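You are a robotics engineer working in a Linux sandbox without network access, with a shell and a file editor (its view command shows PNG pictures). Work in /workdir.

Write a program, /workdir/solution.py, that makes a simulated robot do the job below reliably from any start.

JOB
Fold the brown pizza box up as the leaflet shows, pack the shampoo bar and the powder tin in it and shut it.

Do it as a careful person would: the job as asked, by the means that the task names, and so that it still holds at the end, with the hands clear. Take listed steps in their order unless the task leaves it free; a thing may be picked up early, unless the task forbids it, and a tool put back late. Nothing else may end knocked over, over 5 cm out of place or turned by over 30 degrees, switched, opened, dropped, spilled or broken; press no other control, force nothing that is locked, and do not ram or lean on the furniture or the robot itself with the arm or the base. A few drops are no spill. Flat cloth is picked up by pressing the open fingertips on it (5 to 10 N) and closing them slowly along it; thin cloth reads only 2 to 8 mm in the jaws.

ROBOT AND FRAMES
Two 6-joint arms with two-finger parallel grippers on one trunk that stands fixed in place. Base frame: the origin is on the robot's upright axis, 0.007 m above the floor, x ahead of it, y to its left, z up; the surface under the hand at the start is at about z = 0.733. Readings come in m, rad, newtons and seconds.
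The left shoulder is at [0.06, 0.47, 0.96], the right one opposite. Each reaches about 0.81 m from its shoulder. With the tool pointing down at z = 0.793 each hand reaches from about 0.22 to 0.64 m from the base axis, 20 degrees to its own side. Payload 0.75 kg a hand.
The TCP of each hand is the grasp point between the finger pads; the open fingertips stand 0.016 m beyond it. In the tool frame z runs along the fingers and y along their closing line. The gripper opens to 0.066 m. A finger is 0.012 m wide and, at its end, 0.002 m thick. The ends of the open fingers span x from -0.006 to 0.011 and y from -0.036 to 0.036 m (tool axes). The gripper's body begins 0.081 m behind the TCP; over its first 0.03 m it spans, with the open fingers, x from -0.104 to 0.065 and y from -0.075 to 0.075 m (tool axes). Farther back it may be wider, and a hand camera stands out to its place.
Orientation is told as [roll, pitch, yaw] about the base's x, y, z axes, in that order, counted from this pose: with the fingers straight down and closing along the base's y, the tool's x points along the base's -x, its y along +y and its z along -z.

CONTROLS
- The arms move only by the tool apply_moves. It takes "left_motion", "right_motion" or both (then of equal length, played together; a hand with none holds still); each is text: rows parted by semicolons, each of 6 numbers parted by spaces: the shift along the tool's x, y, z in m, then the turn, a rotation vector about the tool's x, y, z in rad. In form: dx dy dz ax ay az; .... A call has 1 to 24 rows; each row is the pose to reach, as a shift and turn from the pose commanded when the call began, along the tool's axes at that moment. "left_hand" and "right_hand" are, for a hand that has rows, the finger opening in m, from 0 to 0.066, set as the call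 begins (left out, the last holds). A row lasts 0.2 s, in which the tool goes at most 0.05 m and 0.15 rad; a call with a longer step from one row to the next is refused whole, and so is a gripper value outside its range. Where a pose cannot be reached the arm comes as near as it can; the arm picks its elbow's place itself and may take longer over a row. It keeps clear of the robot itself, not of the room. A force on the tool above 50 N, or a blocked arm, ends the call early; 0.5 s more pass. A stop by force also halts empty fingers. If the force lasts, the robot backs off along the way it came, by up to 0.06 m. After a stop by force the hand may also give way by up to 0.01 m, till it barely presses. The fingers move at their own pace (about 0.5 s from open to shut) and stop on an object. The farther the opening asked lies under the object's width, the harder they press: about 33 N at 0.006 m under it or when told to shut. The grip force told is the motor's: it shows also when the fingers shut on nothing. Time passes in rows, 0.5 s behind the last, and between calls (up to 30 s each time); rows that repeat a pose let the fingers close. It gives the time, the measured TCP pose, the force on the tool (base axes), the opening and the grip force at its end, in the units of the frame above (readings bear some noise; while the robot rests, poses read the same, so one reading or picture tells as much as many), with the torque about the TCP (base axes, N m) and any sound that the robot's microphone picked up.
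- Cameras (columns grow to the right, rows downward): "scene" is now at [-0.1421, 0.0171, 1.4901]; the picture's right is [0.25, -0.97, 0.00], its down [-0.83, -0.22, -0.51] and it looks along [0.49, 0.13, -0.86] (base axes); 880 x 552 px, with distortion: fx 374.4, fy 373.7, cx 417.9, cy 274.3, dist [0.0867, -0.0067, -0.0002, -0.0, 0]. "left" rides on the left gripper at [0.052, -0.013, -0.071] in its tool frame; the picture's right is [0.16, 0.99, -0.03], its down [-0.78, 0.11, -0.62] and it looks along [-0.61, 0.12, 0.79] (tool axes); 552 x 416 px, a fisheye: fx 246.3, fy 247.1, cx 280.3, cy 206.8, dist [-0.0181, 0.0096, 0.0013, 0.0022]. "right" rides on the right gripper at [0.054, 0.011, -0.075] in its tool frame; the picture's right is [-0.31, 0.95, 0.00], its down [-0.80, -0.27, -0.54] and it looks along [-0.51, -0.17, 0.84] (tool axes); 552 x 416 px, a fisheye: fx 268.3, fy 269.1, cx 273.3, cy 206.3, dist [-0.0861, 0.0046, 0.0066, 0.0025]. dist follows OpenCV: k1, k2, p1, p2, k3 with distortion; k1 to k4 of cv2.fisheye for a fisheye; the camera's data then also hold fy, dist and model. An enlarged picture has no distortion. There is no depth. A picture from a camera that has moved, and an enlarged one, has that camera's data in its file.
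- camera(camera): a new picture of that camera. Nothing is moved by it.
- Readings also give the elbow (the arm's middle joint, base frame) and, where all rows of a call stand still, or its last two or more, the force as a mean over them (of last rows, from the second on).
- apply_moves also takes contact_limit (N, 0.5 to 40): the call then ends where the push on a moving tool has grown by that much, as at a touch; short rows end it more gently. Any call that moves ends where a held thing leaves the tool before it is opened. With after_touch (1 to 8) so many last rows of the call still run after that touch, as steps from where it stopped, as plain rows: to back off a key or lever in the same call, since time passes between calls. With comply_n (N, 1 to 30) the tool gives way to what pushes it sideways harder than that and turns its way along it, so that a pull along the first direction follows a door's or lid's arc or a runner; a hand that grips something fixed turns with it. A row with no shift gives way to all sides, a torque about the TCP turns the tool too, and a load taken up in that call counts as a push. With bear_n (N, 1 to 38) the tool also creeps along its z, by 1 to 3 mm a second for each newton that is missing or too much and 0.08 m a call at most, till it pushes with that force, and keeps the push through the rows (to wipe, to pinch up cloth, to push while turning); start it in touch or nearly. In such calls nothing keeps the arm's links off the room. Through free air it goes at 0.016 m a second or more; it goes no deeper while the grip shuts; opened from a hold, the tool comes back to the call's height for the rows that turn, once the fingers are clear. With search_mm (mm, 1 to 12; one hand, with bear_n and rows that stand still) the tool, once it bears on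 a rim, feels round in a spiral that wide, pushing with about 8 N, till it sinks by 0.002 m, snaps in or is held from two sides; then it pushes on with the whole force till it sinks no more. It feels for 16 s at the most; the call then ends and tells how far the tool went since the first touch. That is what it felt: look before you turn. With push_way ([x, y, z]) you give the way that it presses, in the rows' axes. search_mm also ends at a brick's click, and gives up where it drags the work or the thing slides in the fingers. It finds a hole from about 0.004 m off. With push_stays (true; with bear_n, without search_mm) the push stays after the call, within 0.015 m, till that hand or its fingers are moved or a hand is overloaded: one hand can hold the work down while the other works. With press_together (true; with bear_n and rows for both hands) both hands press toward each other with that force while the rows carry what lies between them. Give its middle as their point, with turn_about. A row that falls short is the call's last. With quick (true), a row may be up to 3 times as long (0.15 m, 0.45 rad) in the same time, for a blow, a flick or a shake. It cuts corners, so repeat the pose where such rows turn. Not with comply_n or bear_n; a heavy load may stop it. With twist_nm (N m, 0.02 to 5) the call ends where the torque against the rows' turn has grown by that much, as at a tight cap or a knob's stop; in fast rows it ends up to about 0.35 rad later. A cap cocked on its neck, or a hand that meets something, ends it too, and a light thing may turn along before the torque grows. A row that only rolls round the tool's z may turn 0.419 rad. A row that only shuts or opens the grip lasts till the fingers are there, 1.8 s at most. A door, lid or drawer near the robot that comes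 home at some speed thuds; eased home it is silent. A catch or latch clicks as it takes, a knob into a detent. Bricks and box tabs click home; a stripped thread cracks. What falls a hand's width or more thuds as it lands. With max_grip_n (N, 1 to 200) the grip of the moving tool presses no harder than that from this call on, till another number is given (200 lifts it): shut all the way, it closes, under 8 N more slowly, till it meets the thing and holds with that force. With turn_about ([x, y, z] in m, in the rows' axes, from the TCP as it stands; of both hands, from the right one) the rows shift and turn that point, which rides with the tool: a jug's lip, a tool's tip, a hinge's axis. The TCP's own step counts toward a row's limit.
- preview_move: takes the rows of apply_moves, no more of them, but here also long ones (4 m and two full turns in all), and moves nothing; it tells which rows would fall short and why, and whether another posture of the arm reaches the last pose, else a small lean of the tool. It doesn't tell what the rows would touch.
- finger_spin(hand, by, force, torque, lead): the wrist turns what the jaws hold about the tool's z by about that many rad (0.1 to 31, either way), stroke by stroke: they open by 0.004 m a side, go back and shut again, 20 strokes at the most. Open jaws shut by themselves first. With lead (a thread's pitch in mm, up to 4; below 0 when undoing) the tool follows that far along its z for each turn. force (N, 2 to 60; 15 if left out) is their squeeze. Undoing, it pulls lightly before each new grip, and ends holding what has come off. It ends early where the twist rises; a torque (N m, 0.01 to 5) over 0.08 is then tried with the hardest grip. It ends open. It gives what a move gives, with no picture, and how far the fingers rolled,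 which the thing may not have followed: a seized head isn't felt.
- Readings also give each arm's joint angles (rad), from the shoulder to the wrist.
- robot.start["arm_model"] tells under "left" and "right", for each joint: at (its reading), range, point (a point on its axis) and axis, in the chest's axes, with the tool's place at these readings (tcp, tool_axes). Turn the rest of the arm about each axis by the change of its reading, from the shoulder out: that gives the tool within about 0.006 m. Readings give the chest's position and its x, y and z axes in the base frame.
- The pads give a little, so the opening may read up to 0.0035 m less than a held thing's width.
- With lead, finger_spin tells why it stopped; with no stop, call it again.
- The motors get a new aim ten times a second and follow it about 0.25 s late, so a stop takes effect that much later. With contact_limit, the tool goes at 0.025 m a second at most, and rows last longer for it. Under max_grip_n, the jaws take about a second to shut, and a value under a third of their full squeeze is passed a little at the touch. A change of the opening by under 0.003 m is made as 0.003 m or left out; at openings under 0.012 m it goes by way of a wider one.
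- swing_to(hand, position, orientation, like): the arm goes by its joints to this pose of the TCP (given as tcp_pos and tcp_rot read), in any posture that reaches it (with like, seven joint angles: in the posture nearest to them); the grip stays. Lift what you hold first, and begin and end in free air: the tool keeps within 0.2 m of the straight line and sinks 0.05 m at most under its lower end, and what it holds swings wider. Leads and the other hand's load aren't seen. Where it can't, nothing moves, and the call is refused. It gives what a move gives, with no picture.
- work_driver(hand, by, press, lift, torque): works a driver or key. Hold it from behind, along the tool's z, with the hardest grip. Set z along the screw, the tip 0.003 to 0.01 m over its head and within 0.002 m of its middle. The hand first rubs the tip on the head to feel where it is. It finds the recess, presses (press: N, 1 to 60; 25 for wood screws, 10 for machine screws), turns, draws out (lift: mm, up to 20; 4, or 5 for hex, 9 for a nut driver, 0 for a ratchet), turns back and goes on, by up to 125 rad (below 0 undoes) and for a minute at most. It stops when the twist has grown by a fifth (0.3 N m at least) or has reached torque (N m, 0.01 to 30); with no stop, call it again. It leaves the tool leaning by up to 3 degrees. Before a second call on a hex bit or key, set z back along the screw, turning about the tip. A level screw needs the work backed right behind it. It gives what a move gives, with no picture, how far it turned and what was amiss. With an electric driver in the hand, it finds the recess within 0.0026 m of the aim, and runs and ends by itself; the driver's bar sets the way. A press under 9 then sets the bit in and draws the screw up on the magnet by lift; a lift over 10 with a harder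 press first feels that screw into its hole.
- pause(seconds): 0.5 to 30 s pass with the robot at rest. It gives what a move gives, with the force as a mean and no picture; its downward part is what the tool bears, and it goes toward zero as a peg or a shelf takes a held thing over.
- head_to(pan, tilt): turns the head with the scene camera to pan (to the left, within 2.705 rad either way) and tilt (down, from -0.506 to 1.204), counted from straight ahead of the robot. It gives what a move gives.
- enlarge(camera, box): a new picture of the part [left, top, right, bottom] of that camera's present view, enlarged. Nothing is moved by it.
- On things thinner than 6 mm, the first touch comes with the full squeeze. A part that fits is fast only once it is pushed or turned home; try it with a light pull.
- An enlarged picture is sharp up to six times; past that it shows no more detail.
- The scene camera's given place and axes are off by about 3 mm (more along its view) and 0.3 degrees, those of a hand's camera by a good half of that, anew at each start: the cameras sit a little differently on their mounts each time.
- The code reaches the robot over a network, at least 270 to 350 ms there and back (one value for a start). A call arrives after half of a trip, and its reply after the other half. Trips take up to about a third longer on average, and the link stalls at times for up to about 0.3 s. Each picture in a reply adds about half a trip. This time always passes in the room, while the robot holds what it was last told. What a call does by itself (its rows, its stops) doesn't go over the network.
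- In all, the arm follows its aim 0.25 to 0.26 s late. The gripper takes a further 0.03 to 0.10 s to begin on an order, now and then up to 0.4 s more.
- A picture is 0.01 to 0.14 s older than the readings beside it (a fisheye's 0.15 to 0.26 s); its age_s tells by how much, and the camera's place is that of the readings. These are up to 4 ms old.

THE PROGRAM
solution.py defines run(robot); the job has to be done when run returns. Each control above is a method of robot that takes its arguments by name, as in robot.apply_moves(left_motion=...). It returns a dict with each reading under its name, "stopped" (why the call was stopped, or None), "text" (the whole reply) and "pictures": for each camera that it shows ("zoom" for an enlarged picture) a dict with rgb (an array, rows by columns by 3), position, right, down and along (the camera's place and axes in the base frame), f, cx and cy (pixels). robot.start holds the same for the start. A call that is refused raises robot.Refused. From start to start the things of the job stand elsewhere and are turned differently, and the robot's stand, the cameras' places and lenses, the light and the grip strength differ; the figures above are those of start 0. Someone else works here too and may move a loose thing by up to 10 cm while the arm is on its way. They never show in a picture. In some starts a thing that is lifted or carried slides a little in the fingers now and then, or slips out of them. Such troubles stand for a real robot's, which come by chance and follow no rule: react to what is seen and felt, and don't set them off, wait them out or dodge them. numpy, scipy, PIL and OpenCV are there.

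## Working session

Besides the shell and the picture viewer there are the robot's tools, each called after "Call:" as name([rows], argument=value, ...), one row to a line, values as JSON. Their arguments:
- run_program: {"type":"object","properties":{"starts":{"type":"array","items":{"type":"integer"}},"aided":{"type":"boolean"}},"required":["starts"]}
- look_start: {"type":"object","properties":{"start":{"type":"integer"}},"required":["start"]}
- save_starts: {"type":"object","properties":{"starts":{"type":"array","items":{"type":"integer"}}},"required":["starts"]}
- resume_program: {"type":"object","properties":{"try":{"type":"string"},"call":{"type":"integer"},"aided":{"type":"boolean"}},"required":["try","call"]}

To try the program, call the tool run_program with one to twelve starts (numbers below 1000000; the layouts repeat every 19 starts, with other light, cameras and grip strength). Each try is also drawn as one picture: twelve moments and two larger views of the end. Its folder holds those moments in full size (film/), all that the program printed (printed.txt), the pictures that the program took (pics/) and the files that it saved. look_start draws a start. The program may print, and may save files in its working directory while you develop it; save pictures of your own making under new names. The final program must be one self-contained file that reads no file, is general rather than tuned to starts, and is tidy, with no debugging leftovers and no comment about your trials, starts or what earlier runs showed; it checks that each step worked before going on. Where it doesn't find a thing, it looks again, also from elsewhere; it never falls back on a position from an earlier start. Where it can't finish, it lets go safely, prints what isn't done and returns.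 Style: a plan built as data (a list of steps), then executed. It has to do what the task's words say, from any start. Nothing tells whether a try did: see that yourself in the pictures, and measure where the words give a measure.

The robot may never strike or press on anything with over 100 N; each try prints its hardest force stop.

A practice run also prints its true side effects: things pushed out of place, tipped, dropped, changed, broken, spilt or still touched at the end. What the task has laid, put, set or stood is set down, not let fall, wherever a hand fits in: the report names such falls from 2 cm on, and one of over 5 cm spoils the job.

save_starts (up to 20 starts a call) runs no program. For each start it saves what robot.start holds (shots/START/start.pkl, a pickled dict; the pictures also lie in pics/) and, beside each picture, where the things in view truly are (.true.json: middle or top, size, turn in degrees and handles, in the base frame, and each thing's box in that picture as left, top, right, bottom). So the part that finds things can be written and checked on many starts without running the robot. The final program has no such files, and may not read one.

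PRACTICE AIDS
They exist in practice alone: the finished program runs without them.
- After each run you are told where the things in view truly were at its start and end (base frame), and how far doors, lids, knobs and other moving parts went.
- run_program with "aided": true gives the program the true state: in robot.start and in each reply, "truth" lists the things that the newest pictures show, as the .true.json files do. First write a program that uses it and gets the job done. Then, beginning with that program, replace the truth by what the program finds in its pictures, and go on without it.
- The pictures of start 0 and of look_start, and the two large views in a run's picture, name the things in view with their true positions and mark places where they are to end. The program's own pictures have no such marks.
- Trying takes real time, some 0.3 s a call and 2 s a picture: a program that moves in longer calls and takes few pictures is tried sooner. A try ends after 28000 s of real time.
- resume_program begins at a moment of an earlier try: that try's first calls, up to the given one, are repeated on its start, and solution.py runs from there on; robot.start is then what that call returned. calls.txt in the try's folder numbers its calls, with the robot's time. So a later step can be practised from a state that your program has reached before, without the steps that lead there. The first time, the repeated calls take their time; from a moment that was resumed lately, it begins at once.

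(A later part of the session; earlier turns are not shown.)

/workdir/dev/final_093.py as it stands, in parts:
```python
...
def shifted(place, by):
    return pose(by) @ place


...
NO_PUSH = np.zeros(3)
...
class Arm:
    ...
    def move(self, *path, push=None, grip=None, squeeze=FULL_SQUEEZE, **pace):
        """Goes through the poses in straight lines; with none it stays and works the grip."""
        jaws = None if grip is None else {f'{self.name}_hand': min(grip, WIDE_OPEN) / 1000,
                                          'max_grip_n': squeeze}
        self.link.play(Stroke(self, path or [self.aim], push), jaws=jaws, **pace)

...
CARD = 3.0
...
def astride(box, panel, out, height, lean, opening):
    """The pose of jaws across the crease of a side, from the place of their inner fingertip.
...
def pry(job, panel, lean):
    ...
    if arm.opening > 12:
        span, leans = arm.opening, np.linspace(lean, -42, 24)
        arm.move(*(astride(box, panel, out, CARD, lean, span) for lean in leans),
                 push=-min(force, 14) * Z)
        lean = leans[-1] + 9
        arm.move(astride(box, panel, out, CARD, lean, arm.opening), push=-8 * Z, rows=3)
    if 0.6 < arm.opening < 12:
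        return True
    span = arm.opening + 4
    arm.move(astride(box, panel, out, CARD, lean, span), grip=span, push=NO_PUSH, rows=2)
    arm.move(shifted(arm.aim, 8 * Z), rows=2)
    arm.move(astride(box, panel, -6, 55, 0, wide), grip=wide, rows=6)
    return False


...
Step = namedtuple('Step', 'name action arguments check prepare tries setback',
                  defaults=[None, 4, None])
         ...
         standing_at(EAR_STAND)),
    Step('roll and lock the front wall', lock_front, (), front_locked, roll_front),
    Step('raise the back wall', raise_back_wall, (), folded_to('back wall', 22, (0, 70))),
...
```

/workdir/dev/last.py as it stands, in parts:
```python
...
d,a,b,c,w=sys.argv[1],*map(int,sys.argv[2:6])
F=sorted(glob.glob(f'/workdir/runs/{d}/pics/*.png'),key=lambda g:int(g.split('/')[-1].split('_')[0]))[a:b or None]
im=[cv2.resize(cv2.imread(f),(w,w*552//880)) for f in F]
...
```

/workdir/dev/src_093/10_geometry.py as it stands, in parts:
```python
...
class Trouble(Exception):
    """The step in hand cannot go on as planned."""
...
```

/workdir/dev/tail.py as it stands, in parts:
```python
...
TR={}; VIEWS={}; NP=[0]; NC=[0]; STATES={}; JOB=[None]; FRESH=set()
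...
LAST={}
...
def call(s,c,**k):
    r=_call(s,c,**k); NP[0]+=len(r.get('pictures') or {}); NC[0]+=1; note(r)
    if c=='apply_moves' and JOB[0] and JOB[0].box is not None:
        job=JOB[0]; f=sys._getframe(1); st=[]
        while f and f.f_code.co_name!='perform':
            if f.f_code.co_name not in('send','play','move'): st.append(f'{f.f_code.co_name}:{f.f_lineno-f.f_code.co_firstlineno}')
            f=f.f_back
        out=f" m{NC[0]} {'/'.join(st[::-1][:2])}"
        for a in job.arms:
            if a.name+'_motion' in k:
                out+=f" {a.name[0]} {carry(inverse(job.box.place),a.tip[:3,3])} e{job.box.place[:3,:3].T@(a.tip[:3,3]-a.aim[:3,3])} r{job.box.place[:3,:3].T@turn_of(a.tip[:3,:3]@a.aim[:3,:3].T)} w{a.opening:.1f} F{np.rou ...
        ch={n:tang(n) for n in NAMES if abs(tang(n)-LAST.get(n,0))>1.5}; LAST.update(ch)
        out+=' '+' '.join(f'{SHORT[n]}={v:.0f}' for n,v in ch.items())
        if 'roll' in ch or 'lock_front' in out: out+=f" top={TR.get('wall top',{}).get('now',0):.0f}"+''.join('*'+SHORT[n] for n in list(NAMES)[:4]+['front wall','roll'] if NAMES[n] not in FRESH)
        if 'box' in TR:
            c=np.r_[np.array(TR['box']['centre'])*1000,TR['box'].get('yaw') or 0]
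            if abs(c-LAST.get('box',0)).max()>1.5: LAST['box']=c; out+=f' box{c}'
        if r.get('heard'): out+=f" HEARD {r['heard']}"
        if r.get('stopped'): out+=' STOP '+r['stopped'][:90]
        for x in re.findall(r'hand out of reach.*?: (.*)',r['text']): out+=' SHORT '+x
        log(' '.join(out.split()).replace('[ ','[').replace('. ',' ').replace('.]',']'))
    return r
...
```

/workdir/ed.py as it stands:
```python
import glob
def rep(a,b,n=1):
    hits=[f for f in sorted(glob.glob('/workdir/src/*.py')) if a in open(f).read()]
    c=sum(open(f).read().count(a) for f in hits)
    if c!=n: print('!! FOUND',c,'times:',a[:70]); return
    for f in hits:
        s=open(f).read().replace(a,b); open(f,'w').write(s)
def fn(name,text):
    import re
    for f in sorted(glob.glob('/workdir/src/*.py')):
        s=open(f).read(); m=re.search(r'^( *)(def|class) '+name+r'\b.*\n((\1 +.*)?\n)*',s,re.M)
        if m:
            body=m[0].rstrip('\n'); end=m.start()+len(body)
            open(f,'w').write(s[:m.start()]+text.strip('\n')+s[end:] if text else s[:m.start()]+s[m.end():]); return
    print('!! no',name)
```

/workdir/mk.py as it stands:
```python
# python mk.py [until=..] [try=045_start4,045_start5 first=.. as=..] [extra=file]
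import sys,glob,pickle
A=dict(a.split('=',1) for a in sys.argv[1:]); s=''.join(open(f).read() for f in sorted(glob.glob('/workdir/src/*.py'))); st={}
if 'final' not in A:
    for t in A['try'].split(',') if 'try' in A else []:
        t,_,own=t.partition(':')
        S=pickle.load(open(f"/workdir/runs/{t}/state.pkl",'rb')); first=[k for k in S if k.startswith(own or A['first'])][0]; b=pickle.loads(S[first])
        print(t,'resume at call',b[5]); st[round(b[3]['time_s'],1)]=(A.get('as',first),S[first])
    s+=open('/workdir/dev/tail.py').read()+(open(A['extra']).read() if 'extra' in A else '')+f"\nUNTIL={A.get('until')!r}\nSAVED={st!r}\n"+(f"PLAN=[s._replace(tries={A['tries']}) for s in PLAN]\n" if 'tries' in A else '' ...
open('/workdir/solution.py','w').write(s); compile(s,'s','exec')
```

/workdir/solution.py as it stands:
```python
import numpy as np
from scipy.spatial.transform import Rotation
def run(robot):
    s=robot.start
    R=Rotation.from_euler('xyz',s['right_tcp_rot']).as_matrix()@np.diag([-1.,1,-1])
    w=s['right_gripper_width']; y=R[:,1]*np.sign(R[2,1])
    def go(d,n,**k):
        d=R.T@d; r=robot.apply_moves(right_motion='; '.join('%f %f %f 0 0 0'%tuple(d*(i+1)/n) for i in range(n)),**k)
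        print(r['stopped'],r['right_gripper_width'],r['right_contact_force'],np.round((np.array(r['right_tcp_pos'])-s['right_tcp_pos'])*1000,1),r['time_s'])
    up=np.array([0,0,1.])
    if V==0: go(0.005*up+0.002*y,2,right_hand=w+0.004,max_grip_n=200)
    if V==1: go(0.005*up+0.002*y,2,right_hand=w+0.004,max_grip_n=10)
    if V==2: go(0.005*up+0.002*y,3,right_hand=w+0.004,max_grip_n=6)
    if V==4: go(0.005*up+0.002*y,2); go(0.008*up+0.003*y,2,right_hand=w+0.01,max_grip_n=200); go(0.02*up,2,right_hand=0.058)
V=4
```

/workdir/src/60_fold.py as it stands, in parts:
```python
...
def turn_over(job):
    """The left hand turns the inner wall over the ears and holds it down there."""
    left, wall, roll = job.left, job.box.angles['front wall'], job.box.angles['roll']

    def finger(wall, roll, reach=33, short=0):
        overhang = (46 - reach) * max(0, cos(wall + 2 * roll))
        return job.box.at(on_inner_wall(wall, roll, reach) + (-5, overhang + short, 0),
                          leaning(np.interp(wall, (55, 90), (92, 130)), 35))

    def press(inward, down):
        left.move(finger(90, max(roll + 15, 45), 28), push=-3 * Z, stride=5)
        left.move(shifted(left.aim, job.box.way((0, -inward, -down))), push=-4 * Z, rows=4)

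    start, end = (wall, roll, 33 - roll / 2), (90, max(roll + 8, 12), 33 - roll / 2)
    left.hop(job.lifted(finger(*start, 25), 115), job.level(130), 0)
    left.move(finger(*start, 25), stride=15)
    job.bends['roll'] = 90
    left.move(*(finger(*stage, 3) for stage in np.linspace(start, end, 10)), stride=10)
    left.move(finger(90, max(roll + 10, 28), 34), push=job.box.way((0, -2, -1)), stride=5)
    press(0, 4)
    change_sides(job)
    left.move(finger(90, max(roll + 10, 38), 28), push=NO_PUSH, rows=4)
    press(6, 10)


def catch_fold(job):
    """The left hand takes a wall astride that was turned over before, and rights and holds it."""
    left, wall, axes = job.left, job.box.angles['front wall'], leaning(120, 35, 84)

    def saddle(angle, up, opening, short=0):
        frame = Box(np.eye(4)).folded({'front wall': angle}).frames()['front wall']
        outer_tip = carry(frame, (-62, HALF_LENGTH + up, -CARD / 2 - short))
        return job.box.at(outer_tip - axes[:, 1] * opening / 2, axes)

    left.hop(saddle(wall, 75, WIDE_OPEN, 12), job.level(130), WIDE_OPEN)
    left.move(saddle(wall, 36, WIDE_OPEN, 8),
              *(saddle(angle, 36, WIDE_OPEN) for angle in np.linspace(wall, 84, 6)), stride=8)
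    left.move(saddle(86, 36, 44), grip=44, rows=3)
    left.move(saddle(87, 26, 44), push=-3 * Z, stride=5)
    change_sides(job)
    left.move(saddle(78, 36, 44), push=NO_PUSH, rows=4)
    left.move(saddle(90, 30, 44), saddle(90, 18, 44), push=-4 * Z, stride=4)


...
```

```bash
cd /workdir && cp dev/final_093.py solution.py && cat > e43.py <<'EOF'
import sys; sys.path.insert(0,'/workdir')
from ed import *
rep("""    span = arm.opening + 4
    arm.move(astride(box, panel, out, CARD, lean, span), grip=span, push=NO_PUSH, rows=2)
    arm.move(shifted(arm.aim, 8 * Z), rows=2)
""","""    arm.move(astride(box, panel, out, CARD, lean, arm.opening + 4), push=NO_PUSH, rows=2)
    span = arm.opening + 14
    arm.move(astride(box, panel, out, CARD + 8, lean, span), grip=span, rows=2)
""")
rep("""    Step('roll and lock the front wall', lock_front, (), front_locked, roll_front),""",
"""    Step('roll and lock the front wall', lock_front, (), front_locked, roll_front, tries=7),""")
EOF
python e43.py; ls runs/104_start115/pics | tail -30 | tr '\n' ' '; cat dev/last.py | head -30; sed -n '/^S.*roll and lock/,$p' runs/104_start115/log.txt | grep "^L\|box\[" | sed 's/ r\[[^]]*\]//' | cut -c1-170 | head -60
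```

```text
547_zoom.json 547_zoom.png 552_zoom.json 552_zoom.png 564_zoom.json 564_zoom.png 576_zoom.json 576_zoom.png 589_zoom.json 589_zoom.png 593_zoom.json 593_zoom.png 598_zoom.json 598_zoom.png 609_zoom.json 609_zoom.png 610_scene.json 610_scene.png 611_zoom.json 611_zoom.png 621_zoom.json 621_zoom.png 622_scene.json 622_scene.png 623_zoom.json 623_zoom.png 624_scene.json 624_scene.png 625_zoom.json 625_zoom.png # python dev/last.py run from to cols width
import cv2,numpy as np,glob,sys
d,a,b,c,w=sys.argv[1],*map(int,sys.argv[2:6])
F=sorted(glob.glob(f'/workdir/runs/{d}/pics/*.png'),key=lambda g:int(g.split('/')[-1].split('_')[0]))[a:b or None]
im=[cv2.resize(cv2.imread(f),(w,w*552//880)) for f in F]
for i,f in zip(im,F): cv2.putText(i,f.split('/')[-1][:-4],(5,15),0,0.5,(0,0,255),1)
im+=[im[0]*0]*(-len(im)%c)
cv2.imwrite('/workdir/v/'+(sys.argv[6] if len(sys.argv)>6 else 'a')+'.jpg',np.vstack([np.hstack(im[k:k+c]) for k in range(0,len(im),c)]))
L396 pic80 err[ 1.4  2.9 -0.4]  like 0.93 cpu0.1
m398 roll_front:3/take_side:3 r [-79.7 -13.5 13.4] e[1.8 -0.5 0.4] w1.9 F[-5 -3 0] ns=90 nfe=86 box[373 -226 748 169]
m399 roll_front:3/bring_to_goal:1 r [-80.4 -9.5 14.2] e[2.1 -0.7 1.2] w1.9 F[-4 -4 2] box[373 -222 748 169]
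L401 pic81 err[ 1.3  2.4 -0.6] fw 36/39 roll 3/1 like 0.94 cpu0.5
m411 roll_front:7/turn_over:20 r [86.1 -15.4 65.1] e[-2.4 -2.4 -2.9] w50.5 F[-3 -1 2] ns=89 fw=83 roll=51 top=91 box[372 -220 747 168]
L413 pic82 err[1.5 2.3 0.1]  like 0.86 cpu0.2
m415 roll_front:7/turn_over:20 r [84.4 -13.5 13.9] e[2.9 -0.5 0.9] w1.9 F[7 2 -5] fs=90 ffe=89 fw=80 box[375 -222 748 168]
m417 roll_front:7/turn_over:21 l [-49.6 47.1 60.6] e[5.4 1.5 -2.5] w0.0 F[6 -14 -3] ns=85 nfe=88 roll=41 top=77 box[373 -222 747 168]
L424 pic83 err[1.2 2.1 0.2] fw 88/87 like 0.96 cpu0.4
m427 lock_front:19 r [47.2 69.5 41.1] e[2.2 7.5 8.1] w33.5 F[8 8 3] nfe=89 roll=56 top=95 box[373 -217 747 167]
m428 let_go:22/ease_off:2 r [48 68.9 45.7] e[0.7 -0.6 -0.4] w33.5 F[6 4 -4] ffe=89 roll=54 top=95 box[368 -211 747 160]
m434 let_go:22/ease_off:2 l [-56.1 37 48.5] e[0 -2.9 -0.3] w0.0 F[3 -6 -2] ns=89 fw=85 roll=50 top=88 box[370 -215 747 160]
m436 let_go:22/draw_back:1 l [-73.3 60.5 112.3] e[1.3 -1.3 -2.5] w0.0 F[5 -12 -3] fs=81 ns=78 ffe=80 nfe=79 fw=50 roll=31 top=56 box[352 -243 747 166]
L442 pic86 err[ 1.2  2.3 -0.4] fw 51/50 roll 34/31 fs 79/81 ns 78/78 like 0.92 cpu4.6
L446 pic87 err[ 1.4  2.3 -0.3]  like 0.91 cpu0.2
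m448 roll_front:3/take_side:3 r [-79.3 -12.2 13.9] e[2.2 0.8 0.9] w1.9 F[-5 -3 3] ns=90 nfe=87 box[354 -244 748 166]
m449 roll_front:3/bring_to_goal:1 r [-65.4 9.7 14.3] e[2.5 0 1.3] w1.9 F[-5 -3 3] box[373 -222 748 169]
L451 pic88 err[ 1.8  2.6 -0.5] fw 50/49 roll 34/31 like 0.90 cpu1.3
m459 roll_front:7/turn_over:20 r [-80.3 -10.7 15 ] e[4 0.5 2 ] w44.6 F[0 0 -3] box[374 -224 747 168]
L463 pic89 err[1.3 3.  0.2]  like 0.86 cpu0.2
m465 roll_front:7/turn_over:20 r [85 -12.4 14 ] e[3.5 0.6 1 ] w1.9 F[8 2 -6] roll=54 top=92 box[378 -224 748 168]
m469 roll_front:7/turn_over:22 l [-47.8 39.9 47.5] e[7.2 2.3 5.8] w0.0 F[-5 15 10] fw=80 roll=54 top=90 box[377 -226 747 169]
L474 pic90 err[ 1.7  2.5 -0.4] fw 82/81 like 0.97 cpu0.4
m478 let_go:22/ease_off:2 r [45.9 68.3 43.7] e[-0.2 -0.3 -1.4] w34.0 F[4 4 -5] fw=83 box[376 -224 750 167]
m479 let_go:22/release:1 r [46.2 68.4 45.5] e[0.1 -0.2 0.4] w65.9 F[4 3 -4] roll=54 top=83 box[379 -212 747 163]
L490 pic91 err[ 1.9  2.6 -0.5] fw 52/51 roll 38/37 fs 80/81 ns 79/78 like 0.95 cpu1.5
L494 pic92 err[ 2.   2.7 -0.5]  like 0.95 cpu0.1
m496 roll_front:3/take_side:3 r [-80.3 -11.4 14.5] e[1.2 1.6 1.5] w1.9 F[-4 -4 4] ns=90 nfe=87 box[381 -211 748 163]
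m497 roll_front:3/bring_to_goal:1 r [-83.4 -29.8 16.9] e[1.7 2.5 3.9] w1.9 F[2 4 -3] box[373 -220 749 169]
m498 roll_front:4 r [-79.4 -13 14.6] e[2.1 -0 1.6] w1.9 F[0 0 2] box[373 -221 747 169]
L499 pic93 err[1.2 2.4 0.3] fw 50/50 roll 40/37 like 0.93 cpu1.2
m507 roll_front:7/turn_over:20 r [-80.6 -10.2 17.3] e[3.1 1.4 4.3] w43.5 F[-1 0 -3] ffe=89 box[380 -198 747 166]
L511 pic94 err[ 1.1  2.2 -0.5]  like 0.86 cpu0.2
m513 roll_front:7/turn_over:20 r [84.8 -9.4 16.7] e[3.3 3.6 3.7] w1.9 F[8 4 -5] box[384 -197 748 165]
m514 roll_front:7/turn_over:20 r [83.3 -10.9 14.8] e[1.8 2.1 1.8] w1.9 F[1 0 7] box[382 -198 747 165]
m515 roll_front:7/turn_over:21 l [-58.8 39.8 51.1] e[-3.8 -3.8 0.4] w0.0 F[3 -12 -1] ns=84 ffe=88 nfe=84 fw=56 roll=52 top=81 box[381 -195 747 165]
L522 pic95 err[ 1.3  2.5 -0.6] fw 52/53 like 0.94 cpu0.4
m531 let_go:22/draw_back:1 l [-78.4 53 103.8] e[-3.3 -3.2 -0.6] w0.0 F[4 -11 -2] fs=81 ns=78 ffe=80 nfe=79 roll=37 top=56 box[380 -193 747 165]
L535 pic96 err[ 1.2  2.6 -0.4] fw 52/51 roll 38/37 fs 80/81 ns 79/78 like 0.94 cpu1.3
L539 pic97 err[ 1.2  2.6 -0.4]  like 0.94 cpu0.1
m541 roll_front:3/take_side:3 r [-81.1 -11 15.1] e[0.4 2 2.1] w1.9 F[-4 -2 5] ns=90 nfe=87 fw=50 box[380 -191 748 165]
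m542 roll_front:3/bring_to_goal:1 r [-79.3 -42.8 18.4] e[2.2 4.7 5.4] w1.9 F[4 4 -4] box[374 -216 750 169]
m543 roll_front:4 r [-80.1 -11.5 15.1] e[1.4 1.5 2.1] w1.9 F[0 2 2] box[373 -218 747 170]
L544 pic98 err[ 0.9  2.2 -0.3] fw 50/50 roll 40/37 like 0.95 cpu1.2
m547 roll_front:7/catch_fold:10 l [-46.6 63.1 51.9] e[4.9 6.3 -4.1] w65.9 F[-4 16 3] fs=79 ffe=85 fw=72 roll=34 top=52 box[374 -220 747 169]
m548 roll_front:7/catch_fold:12 l [-45 71.8 46.5] e[10.1 7.9 -3.3] w62.6 F[5 -9 -1] ffe=80 fw=56 roll=43 top=54 box[375 -222 748 169]
m549 roll_front:7/catch_fold:13 l [-42.6 75.1 41 ] e[12.4 12.3 1.1] w61.8 F[-4 19 14] fw=48 roll=48 top=61 box[376 -224 747 169]
m550 roll_front:7/catch_fold:14 r [-78.5 -12.8 18.2] e[4.4 0.9 5.2] w44.3 F[0 -1 -5] ns=78 nfe=79 fw=33 roll=57 top=72 box[361 -236 747 169]
m552 roll_front:7/catch_fold:14 r [83.8 -12.7 66.1] e[-4.7 0.3 -1.9] w50.2 F[-3 -1 1] box[360 -238 748 169]
L556 pic101 err[ 3.3  1.8 -0.2]  like 0.78 cpu0.6
m557 roll_front:7/catch_fold:14 r [91.4 -14.6 13.9] e[2.9 -1.6 0.9] w50.2 F[-2 0 2] fw=28 roll=59 top=30 box[382 -231 750 179]
m558 roll_front:7/catch_fold:14 r [84.3 -12.1 14 ] e[2.8 0.9 1 ] w1.9 F[7 3 -4] fs=88 fw=29 box[386 -229 750 179]
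m559 roll_front:7/catch_fold:14 r [82.6 -12.8 12.9] e[1.1 0.2 -0.1] w1.9 F[2 1 3] box[384 -230 749 179]
m560 roll_front:7/catch_fold:15 l [-58.3 70.4 46.7] e[-3.3 1.5 -2.3] w50.8 F[-6 19 5] fs=92 ffe=88 fw=51 roll=46 top=1 box[382 -237 751 -177]
m561 roll_front:7/catch_fold:16 l [-63 64.3 25.4] e[-8 2.8 -6.6] w50.2 F[-4 10 9] ffe=87 fw=31 roll=58 top=22 box[386 -249 747 -174]
m562 roll_front:10/leave_wall:1 r [84.8 -11.2 15.5] e[3.3 1.8 2.5] w44.0 F[-1 0 -3] fs=81 ffe=80 fw=28 box[385 -251 747 -174]
L570 pic106 err[0.7 2.6 0. ] fw 29/28 like 0.70 cpu2.9
m577 let_go:22/ease_off:2 l [-56.9 84.6 32.4] e[-10.5 -2.5 -7.2] w50.2 F[2 -8 -4] fw=36 roll=54 top=17 box[384 -253 749 -174]
m578 let_go:22/release:1 l [-50.9 83.8 37.8] e[-4.4 -3.3 -1.8] w65.9 F[5 -12 -4] fw=40 roll=36 top=19 box[384 -253 747 -174]
```

```bash
cd /workdir && cat > e44.py <<'EOF'
import sys; sys.path.insert(0,'/workdir')
from ed import *
rep("""    left.move(finger(90, max(roll + 10, 38), 28), push=NO_PUSH, rows=4)
""","""    left.move(finger(90, max(roll + 10, 38), 28), push=-np.interp(roll, (15, 36), (0, 3)) * Z, rows=4)
""")
rep("""np.linspace(wall, 84, 6)), stride=8)
    left.move(saddle(86, 36, 44), grip=44, rows=3)
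    left.move(saddle(87, 26, 44), push=-3 * Z, stride=5)
""","""np.linspace(wall, 93, 7)), stride=8)
    left.move(saddle(90, 36, 44), grip=44, rows=3)
    left.move(saddle(87, 26, 44), push=-3 * Z, stride=5)
    if left.opening > 52:
        raise Trouble('the fold is not between the fingers')
""")
EOF
python e44.py; cat dev/x_lock.py; cat dev/rl.py; grep -h "catch_fold:1[0-3] " runs/10[1-4]*/log.txt | sed 's/ r\[[^]]*\]//; s/roll_front:7.catch_fold//' | cut -c1-120 | head -40
```

```text
_play=Link.play; CH={'n':0,'plan':None,'in':None}
def play(s,*strokes,**k):
    _play(s,*strokes,**k)
    if CH['plan'] is None:
        g=np.random.default_rng(int(s.robot.start['pictures']['scene']['rgb'].sum())+1)
        CH['plan']=[('turn_over',int(g.integers(7,19))) if g.random()<.5 else ('lock_front',int(g.integers(3,10))),('lock_front',int(g.integers(4,14)))]
    f=sys._getframe(1); names=[]
    while f: names.append(f.f_code.co_name); f=f.f_back
    if CH['plan'] and CH['plan'][0][0] in names:
        CH['n']+=1
        if CH['n']>=CH['plan'][0][1]:
            log('X chaos',CH['plan'].pop(0)); CH['n']=0
            for st in strokes: st.arm.give_way(unloaded=True)
            raise Trouble('X')
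Link.play=play
import re,sys
# rl.py run... : compact story of the roll and lock step
for r in sys.argv[1:]:
    print('==',r); on=False; st={}; out=''
    for l in open(f'/workdir/runs/{r}/log.txt'):
        if l[0]=='S': on='roll and lock' in l
        st.update({k:int(v) for k,v in re.findall(r' (fw|roll|top|ffe|nfe|fs|ns)=(-?\d+)',l)})
        if not on: continue
        S=f"w{st.get('fw')} t{st.get('top')} i{2*st.get('roll',0)-st.get('top',0)}"+(f" e{st.get(chr(102)*2+chr(101))}/{st.get(chr(110)+chr(102)+chr(101))}" if max(st.get("ffe",0),st.get("nfe",0))>105 else "")
        if l[0]=='X': out+=' '+l.strip()[8:]+'\n'
        m=re.match(r'L\d+ (pic\d+).*?\] (fw.*?) like (\S+)',l)
        if m: out+=f" <{re.sub(r' [fn]s .*','',m[2])} ~{m[3]}>"
        m=re.match(r'm\d+ (?:roll_front:\d+/)?(turn_over|catch_fold|lock_front):(\d+) [lr] ',l)
        if m and (m[1][0],int(m[2])) in {('t',17),('t',19),('t',22),('c',10),('c',13),('c',16),('l',19),('l',28),('l',36)}:
            tag=f" {m[1][0]}{m[2]}:"
            out=re.sub(re.escape(tag)+r'[^:<]*$','',out)+tag+S
        if 'click' in l: out+=' CLICK'*l.count('click')
    print(out)
m480 :10 l [-47 62.9 53.3] e[4.6 3 -2.4] w65.9 F[-4 13 3] ffe=89 fw=74 roll=43 top=53 box[386 -187 737 -176]
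m481 :12 l [-50.2 67.1 49.8] e[4.9 0.2 0.2] w44.0 F[5 -9 -3] ffe=96 nfe=89 fw=82
m482 :13 l [-50.4 65.6 45 ] e[4.6 -0.1 5.2] w44.7 F[-1 8 10] fs=80 ffe=98 roll=44 top=52
m494 :10 l [-49.7 59.9 57.6] e[1.9 0.1 2 ] w65.9 F[3 -6 -2]
m495 :12 l [-52.2 68.4 50.6] e[2.9 1.5 1 ] w44.0 F[4 -11 -5] box[363 -201 747 169] HEARD click, click
m496 :13 l [-54.8 70.6 37.3] e[0.3 4.9 -2.5] w44.0 F[1 -1 3]
m420 :10 l [-47.9 61.4 53.5] e[3.6 1.6 -2.1] w66.1 F[-5 15 4] ffe=88 nfe=89 fw=78 roll=38 top=62
m421 :12 l [-49.9 66.6 49.3] e[5.2 -0.3 -0.3] w44.1 F[4 -9 -4] ffe=95 fw=84
m422 :13 l [-50.2 67.3 37.8] e[4.8 1.5 -2 ] w44.7 F[-1 6 5] fs=86 fw=80 roll=49 top=81
m476 :10 l [-49.7 62.4 52.6] e[1.8 2.5 -3 ] w66.1 F[-4 12 3] ffe=97 nfe=89 fw=76 roll=49 top=52
m477 :12 l [-51.3 68 48.8] e[3.8 1.1 -0.8] w44.1 F[4 -9 -2] ffe=88 fw=81 roll=46 top=49 box[382 -191 733 -178]
m478 :13 l [-52.1 67.7 39.9] e[2.9 1.9 0.2] w44.4 F[-2 7 6] roll=50 top=44
m438 :10 l [-49.2 63 53.4] e[2.3 3.2 -2.3] w65.9 F[-3 12 2] fs=76 ffe=86 nfe=89 fw=77
m439 :12 l [-48.2 71.7 50 ] e[6.9 4.8 0.3] w61.4 F[3 -3 2] ffe=81 fw=63 roll=34 top=64
m440 :13 l [-44.7 70.6 48.7] e[10.3 4.8 8.9] w61.4 F[-4 18 17] fw=60 box[377 -195 734 -178]
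m485 :10 l [-50.1 62.7 51.5] e[1.4 2.9 -4.2] w65.9 F[-3 12 0] fs=76 ffe=86 nfe=89 fw=76
m486 :12 l [-46.9 71.2 46.8] e[8.1 4.2 -2.9] w62.2 F[3 -6 0] ffe=80 fw=59 roll=37 top=70 box[376 -194 734 -178]
m487 :13 l [-45 70 46.4] e[10 4.3 6.7] w62.2 F[-4 17 17] box[377 -196 734 -178]
m532 :10 l [-52.5 62.7 50.9] e[-1 2.9 -4.8] w65.9 F[-4 12 2] fs=76 ffe=85 nfe=89 fw=76
m533 :12 l [-49.5 71.1 45.6] e[5.5 4.2 -4 ] w62.5 F[5 -7 -1] ffe=80 fw=59 roll=38 top=73 box[376 -195 734 -178]
m534 :13 l [-48.4 71.1 45.5] e[6.6 5.3 5.7] w62.5 F[-5 16 17]
m420 :10 l [-48.1 62.4 53.2] e[3.4 2.6 -2.5] w65.9 F[-5 12 2] fs=79 ffe=87 nfe=89 fw=78
m421 :12 l [-48.6 71.8 48.7] e[6.4 4.9 -0.9] w62.3 F[3 -3 1] ffe=83 fw=64 roll=34 top=64
m422 :13 l [-47.5 72 48.3] e[7.5 6.2 8.5] w62.1 F[-9 25 23]
m465 :10 l [-52.9 62.4 51.6] e[-1.3 2.6 -4.1] w65.9 F[-5 13 3] fs=80 ffe=86 nfe=89 fw=77
m466 :12 l [-53.2 72.2 46.7] e[1.9 5.2 -2.9] w62.7 F[2 -3 1] ffe=82 fw=62 roll=37 top=70
m467 :13 l [-52.1 72.2 46.4] e[3 6.4 6.6] w62.5 F[-8 23 21]
m510 :10 l [-50.7 63.6 53.3] e[0.8 3.8 -2.3] w65.9 F[-4 13 3] fs=80 ffe=86 nfe=89 fw=76
m511 :12 l [-51.2 72.1 49.5] e[3.9 5.2 -0.1] w63.5 F[3 -3 2] ffe=83 fw=63 roll=37 top=71
m512 :13 l [-50.3 72.2 49.2] e[4.7 6.4 9.4] w63.3 F[-8 24 22]
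m417 :10 l [-47.3 63.7 54.2] e[4.2 3.9 -1.4] w65.9 F[-4 14 2] fs=81 ffe=86 nfe=88 fw=71
m418 :12 l [-46.8 71.9 49.6] e[8.2 5 -0.1] w62.9 F[5 -9 0] ffe=82 fw=59 roll=43 top=56
m419 :13 l [-45.9 72.2 49.2] e[9.1 6.4 9.4] w62.9 F[-3 12 18] box[367 -211 747 172]
m462 :10 l [-47.3 63.8 53 ] e[4.2 3.9 -2.7] w65.9 F[-5 13 2] fs=80 ffe=85 nfe=88 fw=71 roll=44 top=29
m463 :12 l [-48.9 69.4 48.3] e[6.1 2.5 -1.4] w44.1 F[5 -11 -3] fw=76
m464 :13 l [-49 68.7 41.5] e[6 3 1.8] w44.5 F[-1 4 8] ffe=88 roll=50 top=33
m515 :10 l [-49.7 60.4 53.7] e[1.9 0.5 -2 ] w65.9 F[-4 14 2] fs=81 ffe=87 nfe=89 fw=77
m516 :12 l [-49.9 66.2 49.8] e[5.1 -0.8 0.2] w44.1 F[5 -9 -2] fw=81 roll=49 top=40
m517 :13 l [-50.7 66.8 39.1] e[4.3 1 -0.7] w44.5 F[-1 4 6] fw=77 roll=52 top=41
m446 :10 l [-47.7 64 52 ] e[3.8 4.2 -3.7] w66.0 F[-4 12 2] fs=79 ffe=86 nfe=88 fw=74
```

```bash
cd /workdir && python - <<'EOF'
s=open('dev/tail.py').read()
a="        if r.get('heard'): out+="
if 'MOVED' not in s:
    s=s.replace(a,"""        for n in ('leaflet','goods tray'):
            if n in TR:
                c=np.r_[np.array(TR[n]['centre'])*1000,TR[n].get('yaw') or 0]
                if abs(c-LAST.setdefault(n,c)).max()>2.5: LAST[n]=c; out+=f' MOVED {n}{c}'
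"""+a)
    open('dev/tail.py','w').write(s)
s=open('dev/rl.py').read().replace("('c',16)","('c',18)"); open('dev/rl.py','w').write(s)
EOF
python mk.py "until=raise the back wall" extra=dev/x_lock.py
```

```text
(no output)
```

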